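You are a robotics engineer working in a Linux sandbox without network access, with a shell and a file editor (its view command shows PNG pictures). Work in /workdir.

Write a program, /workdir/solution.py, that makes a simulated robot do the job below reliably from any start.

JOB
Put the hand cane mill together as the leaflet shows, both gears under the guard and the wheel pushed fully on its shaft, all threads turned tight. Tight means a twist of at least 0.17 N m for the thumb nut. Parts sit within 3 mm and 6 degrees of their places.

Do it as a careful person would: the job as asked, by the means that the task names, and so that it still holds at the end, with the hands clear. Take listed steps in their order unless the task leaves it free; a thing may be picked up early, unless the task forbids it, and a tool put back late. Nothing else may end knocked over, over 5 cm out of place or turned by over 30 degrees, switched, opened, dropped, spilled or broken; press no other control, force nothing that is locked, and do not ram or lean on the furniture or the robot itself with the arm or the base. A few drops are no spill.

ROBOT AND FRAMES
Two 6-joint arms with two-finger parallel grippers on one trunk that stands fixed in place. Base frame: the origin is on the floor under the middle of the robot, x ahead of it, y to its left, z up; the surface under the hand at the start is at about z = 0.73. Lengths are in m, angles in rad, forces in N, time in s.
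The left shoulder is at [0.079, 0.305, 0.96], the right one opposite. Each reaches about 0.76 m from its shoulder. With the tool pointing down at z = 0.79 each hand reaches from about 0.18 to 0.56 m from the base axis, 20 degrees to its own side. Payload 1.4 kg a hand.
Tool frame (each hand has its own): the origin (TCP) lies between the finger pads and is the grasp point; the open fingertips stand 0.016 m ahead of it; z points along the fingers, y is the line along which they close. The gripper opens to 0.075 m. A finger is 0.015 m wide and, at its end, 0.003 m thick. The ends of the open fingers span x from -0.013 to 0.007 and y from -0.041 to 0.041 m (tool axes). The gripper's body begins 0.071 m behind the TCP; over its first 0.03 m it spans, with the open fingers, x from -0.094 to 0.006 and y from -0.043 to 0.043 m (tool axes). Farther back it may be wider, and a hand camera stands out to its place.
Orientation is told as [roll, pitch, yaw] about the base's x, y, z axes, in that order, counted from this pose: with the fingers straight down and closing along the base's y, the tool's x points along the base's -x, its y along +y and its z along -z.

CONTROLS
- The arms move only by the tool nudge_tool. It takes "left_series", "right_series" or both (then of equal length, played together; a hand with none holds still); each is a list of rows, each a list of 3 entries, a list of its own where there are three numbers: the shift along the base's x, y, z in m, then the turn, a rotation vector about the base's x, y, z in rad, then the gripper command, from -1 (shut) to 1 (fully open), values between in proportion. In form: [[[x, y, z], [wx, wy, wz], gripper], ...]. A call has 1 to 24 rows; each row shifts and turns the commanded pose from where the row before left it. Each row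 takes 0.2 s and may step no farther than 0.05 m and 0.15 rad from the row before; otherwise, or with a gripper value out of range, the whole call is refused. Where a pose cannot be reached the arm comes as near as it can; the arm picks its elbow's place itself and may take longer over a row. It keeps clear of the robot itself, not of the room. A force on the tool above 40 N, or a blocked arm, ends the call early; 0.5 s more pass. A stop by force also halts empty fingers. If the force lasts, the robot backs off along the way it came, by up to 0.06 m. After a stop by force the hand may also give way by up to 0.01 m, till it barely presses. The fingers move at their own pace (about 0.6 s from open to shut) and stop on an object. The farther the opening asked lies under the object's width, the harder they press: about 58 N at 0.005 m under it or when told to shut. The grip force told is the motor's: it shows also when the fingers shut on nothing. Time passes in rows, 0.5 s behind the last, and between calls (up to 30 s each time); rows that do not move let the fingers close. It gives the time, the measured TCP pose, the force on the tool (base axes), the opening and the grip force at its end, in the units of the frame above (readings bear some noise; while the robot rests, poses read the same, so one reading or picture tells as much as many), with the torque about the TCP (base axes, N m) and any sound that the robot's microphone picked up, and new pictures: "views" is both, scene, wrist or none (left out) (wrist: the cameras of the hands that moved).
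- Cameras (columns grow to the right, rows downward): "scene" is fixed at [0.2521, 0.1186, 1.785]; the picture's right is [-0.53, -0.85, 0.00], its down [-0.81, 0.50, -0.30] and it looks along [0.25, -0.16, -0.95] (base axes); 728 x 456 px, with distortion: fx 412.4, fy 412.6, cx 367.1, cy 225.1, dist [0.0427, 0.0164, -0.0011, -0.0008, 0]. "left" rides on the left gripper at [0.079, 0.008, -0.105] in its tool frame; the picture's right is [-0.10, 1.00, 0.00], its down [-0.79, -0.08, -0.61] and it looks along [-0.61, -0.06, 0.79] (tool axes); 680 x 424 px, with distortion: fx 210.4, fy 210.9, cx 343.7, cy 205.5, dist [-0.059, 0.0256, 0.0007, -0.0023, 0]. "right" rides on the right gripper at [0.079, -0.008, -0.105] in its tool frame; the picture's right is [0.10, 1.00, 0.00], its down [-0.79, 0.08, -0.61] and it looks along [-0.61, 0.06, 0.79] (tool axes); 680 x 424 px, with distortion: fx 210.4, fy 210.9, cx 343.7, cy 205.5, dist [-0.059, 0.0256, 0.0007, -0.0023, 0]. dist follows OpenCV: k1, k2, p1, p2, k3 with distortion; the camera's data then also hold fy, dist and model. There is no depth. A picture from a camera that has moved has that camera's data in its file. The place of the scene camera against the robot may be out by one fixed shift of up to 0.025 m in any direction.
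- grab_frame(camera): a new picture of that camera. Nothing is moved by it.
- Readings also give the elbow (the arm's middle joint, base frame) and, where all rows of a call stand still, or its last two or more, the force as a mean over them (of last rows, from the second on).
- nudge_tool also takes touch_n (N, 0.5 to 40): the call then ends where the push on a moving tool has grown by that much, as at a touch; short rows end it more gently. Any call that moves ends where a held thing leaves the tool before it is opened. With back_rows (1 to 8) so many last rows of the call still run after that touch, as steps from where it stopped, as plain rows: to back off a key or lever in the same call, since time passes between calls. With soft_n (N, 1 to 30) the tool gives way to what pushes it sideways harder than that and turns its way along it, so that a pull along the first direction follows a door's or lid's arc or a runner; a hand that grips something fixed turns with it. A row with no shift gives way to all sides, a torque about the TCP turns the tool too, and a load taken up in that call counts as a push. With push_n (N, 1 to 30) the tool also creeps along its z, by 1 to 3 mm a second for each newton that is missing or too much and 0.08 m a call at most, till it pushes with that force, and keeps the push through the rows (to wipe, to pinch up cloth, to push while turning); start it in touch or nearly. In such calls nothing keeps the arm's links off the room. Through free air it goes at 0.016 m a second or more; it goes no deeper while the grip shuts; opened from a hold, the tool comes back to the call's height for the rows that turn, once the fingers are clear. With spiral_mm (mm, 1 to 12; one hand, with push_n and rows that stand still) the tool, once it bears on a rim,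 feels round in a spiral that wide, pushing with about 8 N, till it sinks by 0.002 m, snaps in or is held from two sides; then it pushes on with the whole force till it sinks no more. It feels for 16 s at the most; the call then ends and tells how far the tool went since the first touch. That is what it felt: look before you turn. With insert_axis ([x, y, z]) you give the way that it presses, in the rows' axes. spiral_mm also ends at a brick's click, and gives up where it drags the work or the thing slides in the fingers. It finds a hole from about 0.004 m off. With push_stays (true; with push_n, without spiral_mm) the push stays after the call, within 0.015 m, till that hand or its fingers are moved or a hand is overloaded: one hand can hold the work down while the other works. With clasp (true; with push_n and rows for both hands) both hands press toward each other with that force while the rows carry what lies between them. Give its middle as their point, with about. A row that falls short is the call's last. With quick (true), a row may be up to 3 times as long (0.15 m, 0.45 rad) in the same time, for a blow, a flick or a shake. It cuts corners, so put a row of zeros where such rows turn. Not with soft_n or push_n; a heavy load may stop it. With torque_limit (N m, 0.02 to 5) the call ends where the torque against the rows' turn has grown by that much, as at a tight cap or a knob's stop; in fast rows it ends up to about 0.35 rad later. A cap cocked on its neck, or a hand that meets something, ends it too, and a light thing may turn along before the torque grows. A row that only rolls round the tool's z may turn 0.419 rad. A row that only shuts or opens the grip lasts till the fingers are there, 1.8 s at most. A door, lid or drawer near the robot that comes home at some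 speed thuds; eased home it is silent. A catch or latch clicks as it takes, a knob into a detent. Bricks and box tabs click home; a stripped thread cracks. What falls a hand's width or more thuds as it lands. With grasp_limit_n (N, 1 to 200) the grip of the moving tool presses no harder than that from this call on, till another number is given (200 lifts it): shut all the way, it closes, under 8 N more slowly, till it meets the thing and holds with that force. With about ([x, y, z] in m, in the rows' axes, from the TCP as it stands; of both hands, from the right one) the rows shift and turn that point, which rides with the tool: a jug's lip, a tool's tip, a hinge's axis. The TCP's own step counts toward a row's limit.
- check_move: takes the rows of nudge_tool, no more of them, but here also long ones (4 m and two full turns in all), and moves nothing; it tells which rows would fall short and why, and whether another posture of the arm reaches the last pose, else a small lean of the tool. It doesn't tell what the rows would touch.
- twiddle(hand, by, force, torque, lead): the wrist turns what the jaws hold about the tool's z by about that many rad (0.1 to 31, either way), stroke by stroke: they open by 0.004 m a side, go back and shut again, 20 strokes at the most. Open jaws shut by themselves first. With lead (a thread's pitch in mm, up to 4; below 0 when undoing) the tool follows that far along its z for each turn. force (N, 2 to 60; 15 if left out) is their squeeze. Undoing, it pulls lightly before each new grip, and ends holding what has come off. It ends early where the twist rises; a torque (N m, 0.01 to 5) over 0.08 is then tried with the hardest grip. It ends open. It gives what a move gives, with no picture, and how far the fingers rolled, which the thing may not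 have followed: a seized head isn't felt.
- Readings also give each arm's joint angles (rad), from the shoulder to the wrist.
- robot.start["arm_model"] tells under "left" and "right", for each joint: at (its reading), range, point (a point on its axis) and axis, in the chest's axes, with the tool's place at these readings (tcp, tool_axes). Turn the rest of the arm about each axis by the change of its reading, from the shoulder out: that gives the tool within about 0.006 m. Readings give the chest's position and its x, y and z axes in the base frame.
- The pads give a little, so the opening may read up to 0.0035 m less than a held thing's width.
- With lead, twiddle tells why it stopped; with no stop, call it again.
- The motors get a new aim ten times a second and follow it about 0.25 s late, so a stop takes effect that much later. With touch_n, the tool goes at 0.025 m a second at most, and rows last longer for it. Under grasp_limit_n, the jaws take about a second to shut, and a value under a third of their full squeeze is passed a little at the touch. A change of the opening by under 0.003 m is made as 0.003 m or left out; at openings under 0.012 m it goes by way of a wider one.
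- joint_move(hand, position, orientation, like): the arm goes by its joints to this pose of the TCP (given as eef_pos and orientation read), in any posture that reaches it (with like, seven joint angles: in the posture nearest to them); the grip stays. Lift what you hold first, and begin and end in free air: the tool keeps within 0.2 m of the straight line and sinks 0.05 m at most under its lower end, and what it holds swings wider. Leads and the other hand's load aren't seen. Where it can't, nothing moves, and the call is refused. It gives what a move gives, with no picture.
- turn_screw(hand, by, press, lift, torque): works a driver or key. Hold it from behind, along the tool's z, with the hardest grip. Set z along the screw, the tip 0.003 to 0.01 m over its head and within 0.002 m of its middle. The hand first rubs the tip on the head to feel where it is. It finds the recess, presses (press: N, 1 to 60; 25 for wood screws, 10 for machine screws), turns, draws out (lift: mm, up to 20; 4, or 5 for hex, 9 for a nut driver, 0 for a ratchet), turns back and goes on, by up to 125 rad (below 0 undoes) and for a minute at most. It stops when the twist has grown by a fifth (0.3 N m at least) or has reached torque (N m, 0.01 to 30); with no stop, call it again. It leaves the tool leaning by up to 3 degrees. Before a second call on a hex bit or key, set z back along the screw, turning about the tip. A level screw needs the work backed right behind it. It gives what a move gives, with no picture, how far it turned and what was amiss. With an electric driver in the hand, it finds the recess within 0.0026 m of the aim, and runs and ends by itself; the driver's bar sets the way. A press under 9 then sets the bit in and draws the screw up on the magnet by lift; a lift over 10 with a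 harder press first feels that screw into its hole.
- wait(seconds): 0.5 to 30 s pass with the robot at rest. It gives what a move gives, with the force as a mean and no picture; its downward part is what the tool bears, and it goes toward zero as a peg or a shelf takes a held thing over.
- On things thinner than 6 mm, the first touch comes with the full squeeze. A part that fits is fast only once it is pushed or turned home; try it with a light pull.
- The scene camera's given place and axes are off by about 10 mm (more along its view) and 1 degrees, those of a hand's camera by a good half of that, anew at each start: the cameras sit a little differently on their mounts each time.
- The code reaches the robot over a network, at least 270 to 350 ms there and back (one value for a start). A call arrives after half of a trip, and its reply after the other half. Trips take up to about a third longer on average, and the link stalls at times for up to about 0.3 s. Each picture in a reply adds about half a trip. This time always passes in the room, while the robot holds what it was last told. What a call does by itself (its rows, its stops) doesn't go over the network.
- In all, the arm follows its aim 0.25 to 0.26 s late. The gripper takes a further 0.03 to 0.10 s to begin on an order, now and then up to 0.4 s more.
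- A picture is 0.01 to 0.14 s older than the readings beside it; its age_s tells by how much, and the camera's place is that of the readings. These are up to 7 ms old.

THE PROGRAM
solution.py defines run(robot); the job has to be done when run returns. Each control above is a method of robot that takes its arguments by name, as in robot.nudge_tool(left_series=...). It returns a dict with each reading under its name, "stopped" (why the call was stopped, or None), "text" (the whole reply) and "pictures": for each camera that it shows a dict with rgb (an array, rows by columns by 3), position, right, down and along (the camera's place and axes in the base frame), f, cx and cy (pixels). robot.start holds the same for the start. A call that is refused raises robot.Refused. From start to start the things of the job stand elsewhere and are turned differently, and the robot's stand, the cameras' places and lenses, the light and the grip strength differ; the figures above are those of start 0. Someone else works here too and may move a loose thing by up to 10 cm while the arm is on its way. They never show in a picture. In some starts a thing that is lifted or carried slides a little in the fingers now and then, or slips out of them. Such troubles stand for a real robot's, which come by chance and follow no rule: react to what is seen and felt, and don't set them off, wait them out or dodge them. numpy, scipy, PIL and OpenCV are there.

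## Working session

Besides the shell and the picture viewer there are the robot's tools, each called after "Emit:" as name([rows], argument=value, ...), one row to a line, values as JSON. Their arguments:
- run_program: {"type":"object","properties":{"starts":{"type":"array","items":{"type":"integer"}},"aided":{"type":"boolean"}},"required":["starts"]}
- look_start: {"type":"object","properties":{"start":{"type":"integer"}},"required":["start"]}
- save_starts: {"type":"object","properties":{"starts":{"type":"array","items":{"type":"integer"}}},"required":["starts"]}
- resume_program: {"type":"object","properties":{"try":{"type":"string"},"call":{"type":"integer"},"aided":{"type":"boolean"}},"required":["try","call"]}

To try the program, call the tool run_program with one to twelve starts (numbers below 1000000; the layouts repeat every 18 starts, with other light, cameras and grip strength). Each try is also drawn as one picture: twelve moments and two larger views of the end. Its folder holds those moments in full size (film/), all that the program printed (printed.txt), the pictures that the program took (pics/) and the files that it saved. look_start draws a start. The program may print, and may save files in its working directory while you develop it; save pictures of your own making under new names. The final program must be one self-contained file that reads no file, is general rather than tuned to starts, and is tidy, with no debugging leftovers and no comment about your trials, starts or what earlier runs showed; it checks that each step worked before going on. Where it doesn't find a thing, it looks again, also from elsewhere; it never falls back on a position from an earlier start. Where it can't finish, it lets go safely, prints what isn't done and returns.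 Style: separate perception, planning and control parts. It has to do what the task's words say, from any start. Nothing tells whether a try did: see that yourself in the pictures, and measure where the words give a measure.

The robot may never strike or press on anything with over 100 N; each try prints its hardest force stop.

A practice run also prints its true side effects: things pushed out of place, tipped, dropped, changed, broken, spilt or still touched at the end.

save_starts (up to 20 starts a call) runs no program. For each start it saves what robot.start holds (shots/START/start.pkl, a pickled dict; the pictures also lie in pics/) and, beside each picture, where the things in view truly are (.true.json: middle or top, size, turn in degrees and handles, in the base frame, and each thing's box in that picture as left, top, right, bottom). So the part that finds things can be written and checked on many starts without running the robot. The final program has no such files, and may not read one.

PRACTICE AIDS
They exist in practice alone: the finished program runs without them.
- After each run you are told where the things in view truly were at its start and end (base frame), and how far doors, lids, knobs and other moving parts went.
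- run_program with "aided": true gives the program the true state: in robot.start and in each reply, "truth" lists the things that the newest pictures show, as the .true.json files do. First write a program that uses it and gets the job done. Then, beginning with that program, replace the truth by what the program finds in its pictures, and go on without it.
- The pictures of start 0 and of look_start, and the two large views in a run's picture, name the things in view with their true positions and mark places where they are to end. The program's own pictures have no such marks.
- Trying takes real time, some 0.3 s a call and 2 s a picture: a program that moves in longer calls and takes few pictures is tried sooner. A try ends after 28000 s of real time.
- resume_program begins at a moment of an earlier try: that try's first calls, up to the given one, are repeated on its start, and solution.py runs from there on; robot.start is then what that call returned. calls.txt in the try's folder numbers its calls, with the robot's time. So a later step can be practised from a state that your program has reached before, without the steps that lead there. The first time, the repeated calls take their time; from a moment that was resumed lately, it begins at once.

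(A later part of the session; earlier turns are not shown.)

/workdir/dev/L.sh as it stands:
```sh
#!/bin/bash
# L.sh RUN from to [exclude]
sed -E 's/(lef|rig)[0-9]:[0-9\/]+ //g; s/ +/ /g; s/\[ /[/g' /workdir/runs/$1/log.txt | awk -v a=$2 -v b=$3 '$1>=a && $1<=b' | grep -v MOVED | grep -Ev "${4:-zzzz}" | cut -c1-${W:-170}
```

```bash
cd /workdir && dev/L.sh 036_start62 215 420 '^[0-9]+ +>|look |inspect|search|adopt| -> |get_free|clear_way|= False|withdraw|route inf|recover' | cut -c1-150 | head -40;  W=150 dev/L.sh 036_start62 236 275 | head -50
```

```text
223 let_go right frame0 [0.6 0. 1000. ]
226 finish half_bearing11 half bearing
226 examine half_bearing11 half bearing
227 OFF [0.3 0.4 -0.1] 0.5
227 = True
227 TRUTH jui[-2 -1 26]t0 hal[53 0 54]t0 F[0.344, -0.046]-41.0
227 CHECKPOINT 2 call 227 t 551 cpu 90
227 install half bearing
227 fetch half_bearing3 half bearing 
227 route L 4.3
227 pick half_bearing3 left w23 g[-0. 13. 11.3] z[0 -67 -74] seat 
228 close_on half_bearing3 left w23 g[-0. 13. 11.3] z[0 -67 -74] seat
243 deliver left half bearing 
243 insert left half bearing 
248 _enter left half bearing 
284 _glance half_bearing3 [0. 0. -5.9] 
287 triangulate [0.1 -0.1 -1.5 6.4 -0.6 0.4]
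312 _glance half_bearing3 [0. 0. -5.9] 
314 triangulate [0.3 0.2 0.1 -0.1 0.5 0.2]
342 TROUBLE _enter the half bearing does not go into its seat
348 TROUBLE insert the half bearing does not go into its seat
348 TROUBLE deliver the half bearing does not go into its seat
348 deliver left half bearing 
348 set_down left 
357 let_go left
361 fetch half_bearing3 half bearing 
361 route L 0.9
361 pick half_bearing3 left w23 g[-0. 12.5 11.7] z[0 -59 -81] seat 
361 close_on half_bearing3 left w23 g[-0. 12.5 11.7] z[0 -59 -81] seat
376 deliver left half bearing 
376 insert left half bearing 
382 _enter left half bearing 
413 let_go left frame0 [1.2 -0.1 1000. ]
416 finish half_bearing3 half bearing
416 examine half_bearing3 half bearing
417 OFF [-0.2 -0.2 0.6] 1.1
417 = True
417 TRUTH jui[-2 -1 26]t0 hal[-53 0 54]t0 hal[53 0 54]t0 F[0.344, -0.046]-41.0
417 CHECKPOINT 3 call 417 t 884 cpu 118
417 install short roller
236 look left sho7:59/120 gea9:65/79 fee10:50/67 dou4:70/162 han17:64/126 hal5:68/132 *hal3:61/128
237 > l 5 p [479.4 90.1 753.9] lag [-2.4 2. -1.1] [0.3 0.6 0.1] F [0. -0.4 3.3] w 29.9 tz 0.01
238 > l 5 p [477.2 90.4 753.9] lag [-0.2 1.7 -1.1] [0.5 0.1 0.2] F [-0.8 -0.5 1.9] w 29.9 tz 0.01
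239 > l 5 p [476.9 90.6 752.1] lag [0.1 1.5 0.7] [0.6 -0. -0. ] F [-2.1 -0.4 3. ] w 29.9 tz 0.01
240 > l 1 p [477.3 91.5 752.2] lag [-0.5 -0.7 0.1] [-0.1 -0.1 -0. ] F [-2.4 -1.1 2.7] w 22.3 tz 0.04
241 > l 7 p [473.6 94.4 760.6] lag [3.4 -2.7 5.3] [-0.7 -1.3 -0.1] F [1.1 -0.3 -2.5] w 22.3 tz -0.06
242 > l 6 p [476.2 93.7 790. ] lag [1. -2. 2.3] [-0.4 -0.1 -0.2] F [0.5 -0.1 -3.2] w 22.3 tz 0.00
243 look left sho7:58/160 gea9:71/97 fee10:53/74 dou4:70/160 han17:70/188 hal5:71/131 *hal3:57/98
243 get_free
243 deliver left half bearing 
243 insert left half bearing 
245 > l 30 p [316.2 -1. 916.5] lag [-2. -0.6 -0. ] [-0.3 0.1 -0.5] F [-1.7 -0.1 -0.1] w 22.3 tz -0.02
246 look left fra0:70/348 jui8:78/155 hal11:43/83 dou12:68/97 hal13:57/32 thu14:70/29 *hal3:56/99
247 > l 5 p [315.9 -0.8 916.7] lag [-2. -0.7 -0. ] [-0.5 0.2 -0.4] F [-0.9 0.6 -1. ] w 22.3 tz -0.03
248 > l 5 p [314.2 -1.3 916. ] lag [-0.3 -0.2 0.7] [-0.2 0. 0. ] F [0.7 -1.1 -1.1] w 22.3 tz 0.02
248 _enter left half bearing 
249 > l 9 p [314.3 -1.7 892.7] lag [-0.3 0.1 -0.6] [0.3 0.2 -0.1] F [0. 0.7 -0.5] w 22.3 tz -0.03
250 > l 5 p [313.9 -1.6 891.5] lag [0.1 0. 0.6] [0.2 0.1 -0.2] F [-2.4 1.5 -1.4] w 22.3 tz 0.02
251 > l 5 p [313.6 -1.8 892.8] lag [0.4 0.2 -0.6] [0.2 0. 0.2] F [-1.2 1.4 -0.7] w 22.3 tz 0.02
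252 > l 5 p [314. -1.5 893. ] lag [-0.1 -0. -0.8] [0.1 -0. 0.2] F [-0.8 -0.5 -0.8] w 22.3 tz -0.01
253 look left fra0:71/340 jui8:73/182 hal11:49/84 dou12:67/106 hal13:53/20 thu14:72/24 *hal3:59/100
254 > l 5 p [314.1 -1.4 893. ] lag [-0.2 0.1 -0.6] [-0.2 0. -0. ] F [-1. 1.1 -1.3] w 22.3 tz 0.02
255 > l 5 p [313.1 -1. 891.5] lag [0.8 -0.3 0.9] [-0.3 -0. -0.1] F [0.8 -1. -1.7] w 22.3 tz 0.02
256 > l 5 p [314.2 -1.4 892.6] lag [-0.3 0.1 -0.3] [-0.1 -0.1 -0. ] F [-0.2 0.9 -1.4] w 22.3 tz 0.00
257 look left fra0:69/328 jui8:77/188 hal11:52/85 dou12:65/109 hal13:50/21 thu14:71/24 *hal3:57/99
258 > l 5 p [313.8 -1.8 892.8] lag [0. 0.6 -0.5] [-0.1 0. 0.1] F [-0.2 -0.4 0.6] w 22.3 tz 0.00
259 > l 5 p [314.1 -0.5 892.4] lag [-0.3 -0.7 -0.1] [-0.2 -0. 0.1] F [-0.3 -1. 0. ] w 22.3 tz 0.03
260 > l 5 p [314. -1.1 891.4] lag [-0.2 -0.2 0.9] [0.1 -0.1 0.1] F [-0.7 -0.2 0. ] w 22.3 tz 0.01
261 > l 5 p [314. -1.2 891.5] lag [-0.2 -0.1 0.8] [0.1 -0.1 0.1] F [0.4 -1. -0.9] w 22.3 tz -0.02
262 look left fra0:70/340 jui8:74/188 hal11:53/86 dou12:70/103 hal13:52/20 thu14:69/22 *hal3:58/97
263 > l 5 p [313. -1.4 891.2] lag [0.8 0.3 1.1] [0. 0.1 0.2] F [1.6 0.5 -0.9] w 22.3 tz 0.03
264 > l 5 p [313.8 -1.1 892.9] lag [-0. -0. -0.7] [0. 0.1 0.1] F [0.1 -1.2 -1.1] w 22.3 tz -0.03
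265 > l 5 p [313.1 -1.1 892.4] lag [0.7 -0. -0.1] [-0. -0. 0.1] F [0.8 -0.7 -0.7] w 22.3 tz 0.00
266 > l 5 p [313.5 -1.5 892.2] lag [0.4 0.4 0. ] [-0.1 -0.2 -0.4] F [1.1 -1.4 -0.9] w 22.3 tz -0.02
267 look left fra0:71/331 jui8:75/188 hal11:53/85 dou12:69/108 hal13:49/22 thu14:67/24 *hal3:56/97
268 > l 2 p [314.1 -1.1 888.3] lag [-0.4 -0.1 -0.6] [0.1 0. -0.2] F [-1.9 0.1 -0.2] w 22.3 tz 0.01
269 > l 2 p [313.8 -0.8 884.4] lag [-0.1 -0.4 -1.2] [0.1 0. -0.3] F [0.1 0.4 0. ] w 22.3 tz 0.02
270 > l 3 p [314.3 -0.4 877.6] lag [-0.6 -0.8 -1.3] [0. 0.1 -0.3] F [-1.3 -0.7 0.1] w 22.3 tz 0.02
271 > l 3 p [313.8 -0.7 871.9] lag [-0.1 -0.5 -2.5] [0.3 0. -0.2] F [0.8 1.1 1.6] w 22.3 tz -0.09
272 > l 3 p [313.4 -1. 867. ] lag [0.3 -0.3 -4.6] [0.8 -0.2 -0.1] F [0.7 1.3 3.5] w 22.3 tz -0.11
273 > l 2 p [314. -0.6 867.9] lag [-0.7 -0.3 -1. ] [0. 0. -0.1] F [3.2 0.7 1. ] w 22.3 tz -0.12
274 > l 3 p [314.6 0. 869.3] lag [-0.7 -0.5 3.7] [-0.2 0.2 -0. ] F [-1. -0.1 -6.4] w 22.3 tz -0.15
275 > l 3 p [315.4 0.2 875. ] lag [-1.5 -0.7 3.1] [-0.3 0.2 -0.1] F [-0.4 -0.5 -3.5] w 22.3 tz -0.08
```

```bash
cd /workdir; ls; wc -l src/*.py; grep -n "span" src/*.py
```

```text
crop.py
crops.py
dev
mont.py
old
pics
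runs
shots
solution.py
src
start0
tmp
   298 src/a_geom.py
   231 src/b_models.py
   236 src/c_vision.py
    94 src/d_chain.py
   145 src/e_estimate.py
   402 src/f_world.py
   667 src/g_planner.py
   230 src/h_arm.py
   519 src/i_skills.py
   277 src/j_job.py
  3099 total
src/b_models.py:209:# The hand may lean by lean degrees at most, and a grasp wider than span lets the part rock too much to be aimed well.
src/b_models.py:211:Seat = namedtuple('Seat', 'kind pose lead depth release lean span proud', defaults=[[(0, 0, 0)], 180, 75, 0])
src/b_models.py:229:           Seat(CHUTE, mm_pose(0, -71.1, 15.9), [(0, -22, 32), (0, 0, 24)], 18.1, [(0, 0, 0), (0, 0, 7)], span=12),
src/c_vision.py:174:        gradient, span = (self.gradient[some] @ root).astype(np.float32), 4 * self.window
src/c_vision.py:175:        grid = np.arange(span + 1, dtype=np.float32) / 2 - self.window
src/c_vision.py:177:        rows = np.arange(len(gradient)) * (span + 1)
src/c_vision.py:185:            at = np.clip(2 * steps.astype(np.float32) @ gradient.T + span / 2 + 0.5, 0, span).astype(int)
src/g_planner.py:341:Goal = namedtuple('Goal', 'way cost rest release mouth lean span topples',
src/g_planner.py:349:                 frame @ shifted(rest, (seat.depth + 4) * MM * unit(lead[-1])), seat.lean * DEG, seat.span * MM)
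src/g_planner.py:408:                                             + 6 * (self.grasps.widths[usable] > goal.span))
```

```bash
cd /workdir; grep -n "is_home" -A22 src/i_skills.py src/j_job.py | head -120
```

```text
src/j_job.py:22:def is_home(kind, off):
src/j_job.py-23-    """Whether a part is home. A seat guides a part that is fully in, but for the pan, which has play all round."""
src/j_job.py-24-    if kind is PAN:
src/j_job.py-25-        centred = off.aside < 2.1 * MM or norm(off.shift[:2] * (0.3, 1)) < 1.3 * MM
src/j_job.py-26-        return off.short < 1.6 * MM and off.turn < 3 * DEG and centred
src/j_job.py-27-    return -5 * MM < off.short < 1.9 * MM and off.aside < 3.8 * MM and off.turn < 5 * DEG
src/j_job.py-28-
src/j_job.py-29-
src/j_job.py-30-def is_in_way(body, shape, way):
src/j_job.py-31-    """Whether a thing of that shape would run into the body somewhere along the way."""
src/j_job.py-32-    points = apply(body.pose, body.kind.shape.skin(6))
src/j_job.py-33-    gaps = space_around(shape).gap(apply(inv(way), points))
src/j_job.py-34-    return gaps.min() < min(gaps[0], 4 * MM) - MM or gaps[-1] < MM
src/j_job.py-35-
src/j_job.py-36-
src/j_job.py-37-class Job(Worker):
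src/j_job.py-38-    """Goes through the leaflet, step by step."""
src/j_job.py-39-
src/j_job.py-40-    def __init__(self, robot):
src/j_job.py-41-        super().__init__(robot)
src/j_job.py-42-        self.vain_searches, self.last_trouble = Counter(), ''
src/j_job.py-43-
src/j_job.py-44-    def choose(self, seat):
--
src/j_job.py:180:                if is_home(body.kind, offs[-1]) or len(offs) > 1 or offs[-1].aside > 12 * MM or body.kind is NUT:
src/j_job.py-181-                    return offs[-1]
src/j_job.py-182-            if len(used) > 3:
src/j_job.py-183-                break
src/j_job.py-184-            try:
src/j_job.py-185-                fits, ray = self.inspect(middle_of(body), 0.08, used, shifts)
src/j_job.py-186-            except Trouble:
src/j_job.py-187-                break
src/j_job.py-188-            used.append(ray)
src/j_job.py-189-        if not offs:
src/j_job.py-190-            body.lost = True
src/j_job.py-191-            raise Trouble(f'the {body.kind.name} is not in its seat')
src/j_job.py-192-        return offs[-1]
src/j_job.py-193-
src/j_job.py-194-    def finish(self, body, seat):
src/j_job.py-195-        """Brings a part that has been put in fully home, if a push or a twist can. Tells whether it is home."""
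src/j_job.py-196-        for attempt in range(5):
src/j_job.py-197-            off = self.examine(body, seat)
src/j_job.py-198-            place = apply(body.local, body.kind.shape.middle)
src/j_job.py-199-            if body.kind is NUT:
src/j_job.py-200-                return off.aside < 4 * MM and off.short < 12 * MM and off.turn < 20 * DEG and self.tighten(body, seat)
src/j_job.py:201:            if is_home(body.kind, off):
src/j_job.py-202-                return True
src/j_job.py-203-            if body.kind is PAN and off.turn < 15 * DEG and abs(off.shift[0]) < 8 * MM and attempt < 4:
src/j_job.py-204-                side = np.sign(off.shift[1])
src/j_job.py-205-                distance = abs(off.shift[1]) + (attempt > 0 and off.short > 1.6 * MM) * MM
src/j_job.py-206-                self.push(body, distance, place + (0, side * 49 * MM, 3 * MM), -side * Y, X, (0.04, 0.02))
src/j_job.py-207-            elif body.kind in (HALF, DOUBLE) and off.aside < 4 * MM and off.turn < 8 * DEG and attempt < 2:
src/j_job.py-208-                self.push(body, off.short + MM, place + body.kind.shape.high[2] * Z - 3 * MM * Z, -Z, Y, (0.017,))
src/j_job.py-209-            else:
src/j_job.py-210-                break
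src/j_job.py-211-        return False
src/j_job.py-212-
src/j_job.py-213-    def install(self, seat):
src/j_job.py-214-        """Works at one step of the leaflet till its part is home."""
src/j_job.py-215-        world, body, planned, tried = self.world, self.choose(seat), [], []
src/j_job.py-216-        for _ in range(32):
src/j_job.py-217-            try:
src/j_job.py-218-                self.find_strays()
src/j_job.py-219-                arm = next((arm for arm in self.arms if arm.load), None)
src/j_job.py-220-                if arm:
src/j_job.py-221-                    goals, planned = planned, []
src/j_job.py-222-                    self.deliver(arm, seat, goals)
src/j_job.py-223-                    continue
```

```bash
cd /workdir; sed -n 200,231p src/b_models.py; sed -n 335,470p src/g_planner.py
```

```text
MAST = Shape(painted(BLACK, [box(-60, 70, -60, 60, 912, 1400)]))


def hand_solids(tool, opening, fingers=FINGERS):
    return [(shape, tool @ pose(Y * side * opening / 2)) for shape, side in zip(fingers, (1, -1))] + [(PALM, tool)]


# The leaflet: each part's seat in the frame. A part comes in by way of lead, meets the seat's mouth depth before it is
# home, and is let go at one of the offsets in release (the first is best), as the fingers do not fit everywhere.
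# The hand may lean by lean degrees at most, and a grasp wider than span lets the part rock too much to be aimed well.
# A nut stands proud of its seat until it is screwed down.
Seat = namedtuple('Seat', 'kind pose lead depth release lean span proud', defaults=[[(0, 0, 0)], 180, 75, 0])
UP_SIDE_DOWN = HALF_TURNS['x']
ON_SHAFT = mm_pose(68, 0, 0, np.c_[Y, Z, X]) @ pose(R=turns(Z, np.arange(6) * 60 * DEG))
STUD_TIPS, STUD_RADIUS = np.array([(53.1, 24, 156.5), (-53.1, -24, 156.5)]) * MM, 3 * MM
KNOB, THREAD_PITCH, NUT_TORQUE, STROKE = 21 * MM * Z, 1 * MM, 0.32, np.linspace(1.75, -1.25, 7)
SLIDES = [(0, 0, 0), (0, 0, 6), (0, 0, 12), (0, 0, 18)]
LEAFLET = [Seat(PAN, mm_pose(0, 0, 15.9), [(0, 105, 24), (0, 92, 12), (0, 45, 11)], 0, [(0, 22, 8), (0, 34, 8)]),
           Seat(HALF, mm_pose(53.1, 0, 53.9), [(0, 0, 122)], 95.1, SLIDES, lean=52),
           Seat(HALF, mm_pose(-53.1, 0, 53.9), [(0, 0, 122)], 95.1, SLIDES, lean=52),
           Seat(SHORT, mm_pose(0, 0, 65.5), [(0, 0, 105)], 22, [(0, 0, z) for z in (0, 4, 8, 12, 15)]),
           Seat(DOUBLE, mm_pose(53.1, 0, 88.8), [(0, 0, 98)], 71.2, SLIDES[:2], lean=52),
           Seat(DOUBLE, mm_pose(-53.1, 0, 88.8), [(0, 0, 98)], 71.2, SLIDES[:2], lean=52),
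           Seat(LONG, mm_pose(0, 0, 111.5), [(0, 0, 60)], 22),
           Seat(HALF, mm_pose(53.1, 0, 123.7, UP_SIDE_DOWN), [(0, 0, 52)], 25.3, [(0, 0, 12), (0, 0, 15)]),
           Seat(HALF, mm_pose(-53.1, 0, 123.7, UP_SIDE_DOWN), [(0, 0, 52)], 25.3, [(0, 0, 12), (0, 0, 15)]),
           Seat(PLATE, mm_pose(0, 0, 137.2), [(0, 0, 38)], 21.8),
           Seat(NUT, mm_pose(53.1, 24, 145), [(0, 0, 30)], 14, lean=2, proud=6),
           Seat(NUT, mm_pose(-53.1, -24, 145), [(0, 0, 30)], 14, lean=2, proud=6),
           Seat(CHUTE, mm_pose(0, -71.1, 15.9), [(0, -22, 32), (0, 0, 24)], 18.1, [(0, 0, 0), (0, 0, 7)], span=12),
           Seat(GUARD, mm_pose(-77.8, 0, 15.9), [(-34, 0, 22), (0, 0, 19)], 13.5),
           Seat(WHEEL, mm_pose(68, 0, 111.5, turns(Y, 90 * DEG)), [(42, 0, 0)], 27)]
    return np.mean([first_hits([(solid, shifted(P, -point)) for solid, P in space.solids], unit(eyes - point))[0]
                    < norm(eyes - point) for point in apply(T, some_of(shape.marks[:, :3], 6))], axis=0)


# A goal is a way of a thing to where it is let go. If it is a seat, rest is where the thing belongs in the frame and
# mouth is its pose as it meets the seat. If it topples, the thing does not stay as it is let go.
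Goal = namedtuple('Goal', 'way cost rest release mouth lean span topples',
                  defaults=[0.0, None, None, None, np.pi, FULL_OPENING, False])
Leg = namedtuple('Leg', 'arm grasp width goal slanted', defaults=[False])


def seat_goals(seat, frame, rests):
    lead = np.array(seat.lead) * MM
    return [Goal(frame @ polyline(shifted(rest, release), lead - release), 0.5 * k, rest, release,
                 frame @ shifted(rest, (seat.depth + 4) * MM * unit(lead[-1])), seat.lean * DEG, seat.span * MM)
            for rest in rests for k, release in enumerate(np.array(seat.release) * MM)]


def table_goals(kind, spots):
    """Ways to set a thing down; those on which it would stand tall and tippy cost more."""
    goals = []
    for bed in kind.beds:
        corners = apply(bed, kind.shape.vertices)
        feet = corners[corners[:, 2] < 0.3 * MM, :2]
        tippy = ramp(corners[:, 2].max() / (np.ptp(feet, axis=0).min() + MM), 2, 6)
        goals += [Goal(line(shifted(T, spot), 0.035 * Z), 0.7 * tippy)
                  for spot in spots for T in resting_turns(kind, [bed], 30 * DEG)]
    return goals


def righting_goals(kind, T, spots):
    """Ways to let a thing go askew, so that it drops onto a side on which it is more nearly upright than at T."""
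    goals = []
    for bed, axis in itertools.product(kind.beds, (X, Y, -X, -Y)):
        if bed[2, 2] > T[2, 2] + 0.2:
            askew = pose(R=turns(axis, 15 * DEG)) @ bed
            askew[2, 3] -= apply(askew, kind.shape.vertices)[:, 2].min()
            goals += [Goal(line(shifted(P, spot), 0.035 * Z), 1 - bed[2, 2], topples=True)
                      for spot in spots for P in resting_turns(kind, [askew], 30 * DEG)]
    return goals


def hanging_goals(kind, local, opening, spots):
    """Ways to put a held thing down on whichever corner comes lowest. The lower its middle ends, the better."""
    tools = pose(R=ATTITUDES[::7])
    poses, hand = tools @ local, apply(tools, hand_points(ajar(opening), True))
    origins = apply(poses, [kind.shape.middle])[:, 0]
    heights = origins[:, 2] - np.minimum(apply(poses, kind.shape.vertices)[..., 2].min(1), hand[..., 2].min(1) - 3 * MM)
    return [Goal(line(shifted(T, spot - origin + height * Z), 0.035 * Z), 40 * height)
            for spot in spots for T, origin, height in zip(poses, origins, heights)]


class Stops:
    """Goals of one thing, with the cost of each grasp there for each arm. Only the table is checked at once."""

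    def __init__(self, arms, space, kind, goals, added=0.0):
        self.arms, self.kind, self.goals, self.grasps = arms, kind, goals, Grasps.of(kind)
        self.spaces = beside_parked(space, arms)
        poses, levels, self.floor_costs = self.grasps.poses, {}, []
        self.costs = np.full((len(arms), len(goals), len(poses)), np.inf, np.float32)
        for j, goal in enumerate(goals):
            T = goal.way[-1]
            key = tuple(T[2].round(5))
            if key not in levels:
                levels[key] = clearance_cost(Space([]).hand_gap(T @ poses, self.grasps.widths, False))
            self.floor_costs.append(levels[key])
            usable = (levels[key] < np.inf) & (-poses[:, :3, 2] @ (way_back(goal.way) @ T[:3, :3]) >= np.cos(goal.lean))
            for a, arm in enumerate(arms):
                self.costs[a, j, usable] = posture_costs(arm.chain, goal.way, poses[usable]) + goal.cost
            self.costs[:, j] += levels[key]
            if goal.rest is not None:
                usable = np.isfinite(self.costs[:, j]).any(0)
                self.costs[:, j, usable] += (2 * blindness(space, kind.shape, goal.mouth, poses[usable]) ** 2
                                             + 6 * (self.grasps.widths[usable] > goal.span))
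        self.costs += self.grasps.costs / 2 + added
        self.checked = np.zeros(self.costs.shape, bool)
        self.best = self.grasps.by_family(self.costs)

    def member(self, a, j, family):
        members = np.flatnonzero(self.grasps.family == family)
        return members[self.costs[a, j, members].argmin()]

    def confirm(self, a, j, family, elsewhere):
        """Whether the family's best grasp is known to be free. If not, checks a batch of the most promising."""
        if self.checked[a, j, self.member(a, j, family)]:
            return True
        total = np.where(self.checked[a, j], np.inf, self.costs[a, j] + elsewhere[self.grasps.family])
        batch = np.argsort(total)[:min(16 + self.checked[a, j].sum(), np.isfinite(total).sum())]
        gaps = way_gaps(self.arms[a].chain, self.spaces[a], self.kind, self.goals[j].way,
                        self.grasps.poses[batch], self.grasps.widths[batch])
        self.costs[a, j, batch] += clearance_cost(gaps) - self.floor_costs[j][batch]
        self.checked[a, j, batch] = True
        self.best[a, j] = self.grasps.by_family(self.costs[a, j])
        return False


class Router:
    """Finds how to bring a thing from where it lies to a goal, by way of regrasps on the table if need be."""
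    LEG_COST = 3.0

    def __init__(self, arms, space, kind, lift, goals, spots, shunned=0.0):
        self.arms, self.space, self.kind, self.spots = arms, space, kind, spots
        self.first = Stops(arms, space, kind, [Goal(lift)], shunned)
        self.last = Stops(arms, space, kind, goals)
        self.between = None

    def first_leg(self):
        """The first leg of the cheapest route, or None."""
        cost, hops = self._search(self._direct)
        if cost > 2 * self.LEG_COST and np.isfinite(self.first.best).any() and self.kind.beds and self.spots:
            self.between = Stops(self.arms, self.space, self.kind, table_goals(self.kind, self.spots))
            cost, hops = min((cost, hops), self._search(self._by_stopovers), key=lambda route: route[0])
        if not hops:
            return None
        a, family, _, (stops, j) = hops[0]
        grasps, goal = stops.grasps, stops.goals[j]
        taken, left = self.first.member(a, 0, family), stops.member(a, j, family)
        twin = grasps.poses[left] @ inv(grasps.poses[taken])
        goal = goal._replace(way=goal.way @ twin, rest=None if goal.rest is None else goal.rest @ twin)
        return Leg(self.arms[a], grasps.poses[taken], grasps.widths[taken], goal)

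    def _direct(self):
        total = self.first.best + self.last.best
        a, j, family = np.unravel_index(total.argmin(), total.shape)
        return total[a, j, family], [(a, family, (self.first, 0), (self.last, j))]

    def _by_stopovers(self):
        table, finish = self.between.best, self.last.best.min(1)
        holding, trail, best = self.first.best[:, 0], [], (np.inf, [])
        for depth in (1, 2, 3):
            arrive = (holding[:, None] + table).transpose(1, 0, 2).reshape(table.shape[1], -1)
            regrasp = (arrive.min(1) + self.LEG_COST)[None, :, None] + table
            holding = regrasp.min(1)
            trail.append((arrive.argmin(1), regrasp.argmin(1)))
            total = holding + finish
            if total.min() < best[0]:
```

```bash
cd /workdir; cat tmp/mc.py; grep -n "^WHEEL" -A14 src/b_models.py; sed -n 160,182p src/j_job.py; sed -n 213,277p src/j_job.py
```

```text
exec(open('/workdir/dev/rev.py').read())
rng=np.random.default_rng(int(sys.argv[1]));T0=time.time();LIM=float(sys.argv[2]);steps=eval(sys.argv[3]) if len(sys.argv)>3 else range(15)
starts=sorted(int(os.path.basename(d)) for d in glob.glob('/workdir/shots/*') if int(os.path.basename(d))<18)
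LOG=[];_s=Router._search
def _n(c):
    r=_s(c);LOG.append((''.join('LR'[k[0]] for k in r[1]),r[0]));return r
Router._search=staticmethod(_n)
def setup(s,k):
    w=Job(Fake(start_of(s)));W=w.world;L,F=layout(s)
    for b,(kk,T) in zip([W.trays[0]]+W.parts[:8]+[W.trays[1]]+W.parts[8:],L): b.reset(None,T,scatter(1,1));b.lost=False
    W.frame.lost=False;W.frame.reset(None,work_site(Ground(free_space(W,skip=[W.frame]),W.trays),w.arms,F),scatter(1,1))
    for seat in LEAFLET[:k]:
        b=w.choose(seat);b.reset(W.frame,seat.pose,scatter(1,1));b.seat=seat
    return w,W,w.choose(LEAFLET[k])
def route(w,b,seat):
    W=w.world;sp=free_space(W,skip=[b]);lift=lifting_way(sp,b.kind.shape,b.pose,np.zeros((0,3)))
    got=[];w.pick=lambda b,leg,lift:got.append(leg);w.read_shaft=lambda:0;LOG.clear()
    try: w.fetch(b,seat,[])
    except Trouble: return 'NONE'
    if got[0].slanted: return 'slant'
    fin=[l for l in LOG if l[1]<99]
    return ('right' if got[0].goal.topples else 'ok')+':%s%.0f'%min(fin,key=lambda x:x[1])
if __name__=='__main__':
  while time.time()-T0<LIM:
    s=int(rng.choice(starts));k=int(rng.choice(steps));w,W,b=setup(s,k);sp=free_space(W,skip=[b]);m=middle_of(b);kind=b.kind
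    for _ in range(300):
        a=rng.uniform(0,6.28);d=rng.uniform(.03,.1);p=m[:2]+d*np.array([np.cos(a),np.sin(a)])
        same=rng.random()<float(os.environ.get("SAME",1));bi=int(rng.integers(len(kind.every_bed)))
        R=b.pose[:3,:3] if same and kind not in (SHORT,LONG) else kind.every_bed[bi][:3,:3]
        R=turns(Z,rng.uniform(-.7,.7)+(heading(b.pose) if kind in (SHORT,LONG) else 0))@R
        for z in (TABLE,TABLE+.006):
            T=pose(np.r_[p-(R@kind.shape.middle)[:2],z-(kind.shape.vertices@R.T)[:,2].min()+.0003],R)
            g=sp.gap(apply(T,kind.shape.skin(3))[None])[0]
            if g>-.0004: break
        ontray=any((abs(apply(inv(t.pose),np.r_[p,0.73])[:2])<t.kind.shape.high[:2]).all() for t in W.trays)
        if g>-.0004 and ontray==(z>TABLE): break
    else: continue
    b.reset(None,T,scatter(1,1));t=time.process_time();r=route(w,b,LEAFLET[k])
    print(r,s,k,kind.name,'same' if same else bi,(p*1e3).round(),'tray' if ontray else 'table','t%.0f'%(time.process_time()-t),flush=True)
    if r=='NONE': pickle.dump((s,k,T),open(f'/workdir/tmp/none_{sys.argv[1]}_{int(time.time()-T0)}.pkl','wb'))
156:WHEEL = Kind('hand wheel', wheel_shape(), 0.25, beds=[-Z], odd_beds=[(-0.4, 0, 0.9)], grips=(
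157-    round_grips([(0, 0, 18), (0, 0, 20.5)], Z, 25) + round_grips([(52.1, 0, 45)], Z, 17.6, 2.5)))
158-LEFT_TRAY = Kind('left tray', tray_shape(-40.2, True), odd_beds=[-Z])
159-RIGHT_TRAY = Kind('right tray', tray_shape(-15, False), odd_beds=[-Z])
160-
161-# The trays' compartments: where the parts are looked for first.
162-KIT = {LEFT_TRAY: [(HALF, mm_pose(100, -113.5, 17.9)), (DOUBLE, mm_pose(35, -113.5, 28.9)),
163-                   (HALF, mm_pose(-30, -113.5, 17.9, HALF_TURNS['x'])), (NUT, mm_pose(-95, -113.5, 6)),
164-                   (SHORT, mm_pose(-40.2, -35, 36.3)), (PAN, mm_pose(-65, 80, 6)), (GUARD, mm_pose(71, 96, 6)),
165-                   (CHUTE, mm_pose(98, -40.2, 6))],
166-       RIGHT_TRAY: [(HALF, mm_pose(-100, -113.5, 17.9)), (DOUBLE, mm_pose(-35, -113.5, 28.9)),
167-                    (HALF, mm_pose(30, -113.5, 17.9, HALF_TURNS['x'])), (NUT, mm_pose(94.5, -113.5, 6)),
168-                    (LONG, mm_pose(-15, -35, 36.3, turns(X, 22 * DEG))),
169-                    (PLATE, mm_pose(84, 80, 6, turns(Z, 90 * DEG))), (WHEEL, mm_pose(-58, 85, 6, turns(Z, 150 * DEG)))]}
170-
                yield kind, self.goals(seat, kind.twins) if seat else []
            if not body.lost:
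                yield kind, table_goals(kind, self.spots(body))
            yield None, hanging_goals(kind, body.local, width, self.spots(body))

        for obstacle, goals in choices():
            goal = reachable_goal(arm, space, obstacle, goals, grasp, width)
            if goal:
                return self.set_down(arm, goal) if goal.rest is None else self.insert(arm, seat, goal)
        raise Trouble(f'there is no place to put the {kind.name} down')

    def examine(self, body, seat):
        """How a part that has been put in sits. What looks wrong from the hand is looked at from elsewhere too."""
        shifts = {body: [scatter(1.5, 2), scatter((1, 1, 7), 2, body.local[:3, :3]), scatter(6, 8)]}
        arm = min(self.arms, key=lambda arm: norm((arm.tool.pose - body.pose)[:3, 3]))
        fits, used, offs = self.look(arm.side, shifts), [unit(middle_of(body) - apply(arm.tool.pose, EYE))], []
        while True:
            found = fits.get(body, NO_FIT)
            if credible(found) and found.count > 30:
                offs.append(deviation(self.world.frame, body, seat))
                if is_home(body.kind, offs[-1]) or len(offs) > 1 or offs[-1].aside > 12 * MM or body.kind is NUT:
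                    return offs[-1]
            if len(used) > 3:
    def install(self, seat):
        """Works at one step of the leaflet till its part is home."""
        world, body, planned, tried = self.world, self.choose(seat), [], []
        for _ in range(32):
            try:
                self.find_strays()
                arm = next((arm for arm in self.arms if arm.load), None)
                if arm:
                    goals, planned = planned, []
                    self.deliver(arm, seat, goals)
                    continue
                if body.lost:
                    body = self.choose(seat)
                if body.lost:
                    break
                if body.parent is world.frame and self.finish(body, seat):
                    world.constrain(world.frame, body, deviation(world.frame, body, seat).rest, scatter(1.0, 1.0))
                    body.seat = seat
                    return
                if not self.clear_way(body, seat_goals(seat, world.frame.pose, [seat.pose])[0].way):
                    planned = self.fetch(body, seat, tried)
            except Trouble as trouble:
                self.recover(trouble)
        raise Trouble(f'the {body.kind.name} could not be put in')

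    def review(self):
        """Looks once more at the parts that nothing holds, and puts right what has shifted."""
        for body in self.world.parts:
            if body.kind in (CHUTE, GUARD, WHEEL):
                seat, body.seat = body.seat, None
                self.install(seat)

    def assemble(self):
        self.survey()
        self.place_frame()
        for seat in LEAFLET:
            self.install(seat)
        self.review()

    def stand_down(self):
        """Puts down what the hands hold, and takes them clear."""
        for _ in range(6):
            try:
                self.get_free()
                self.empty_hands()
                return self.use(None)
            except (Trouble, Halt) as trouble:
                self.recover(trouble)
        for arm in self.arms:
            if arm.load and arm.tool.pose[2, 3] < TABLE + 0.06:
                arm.open(FULL_OPENING)

    def undone(self):
        return [seat.kind.name for seat in LEAFLET if not any(body.seat is seat for body in self.world.parts)]


def run(robot):
    job = Job(robot)
    try:
        job.assemble()
    except (Trouble, Halt) as trouble:
        print(f'Giving up: {trouble}.')
    finally:
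        job.stand_down()
    print(f'Not put in: {", ".join(job.undone())}.' if job.undone() else 'The mill is put together.')
```

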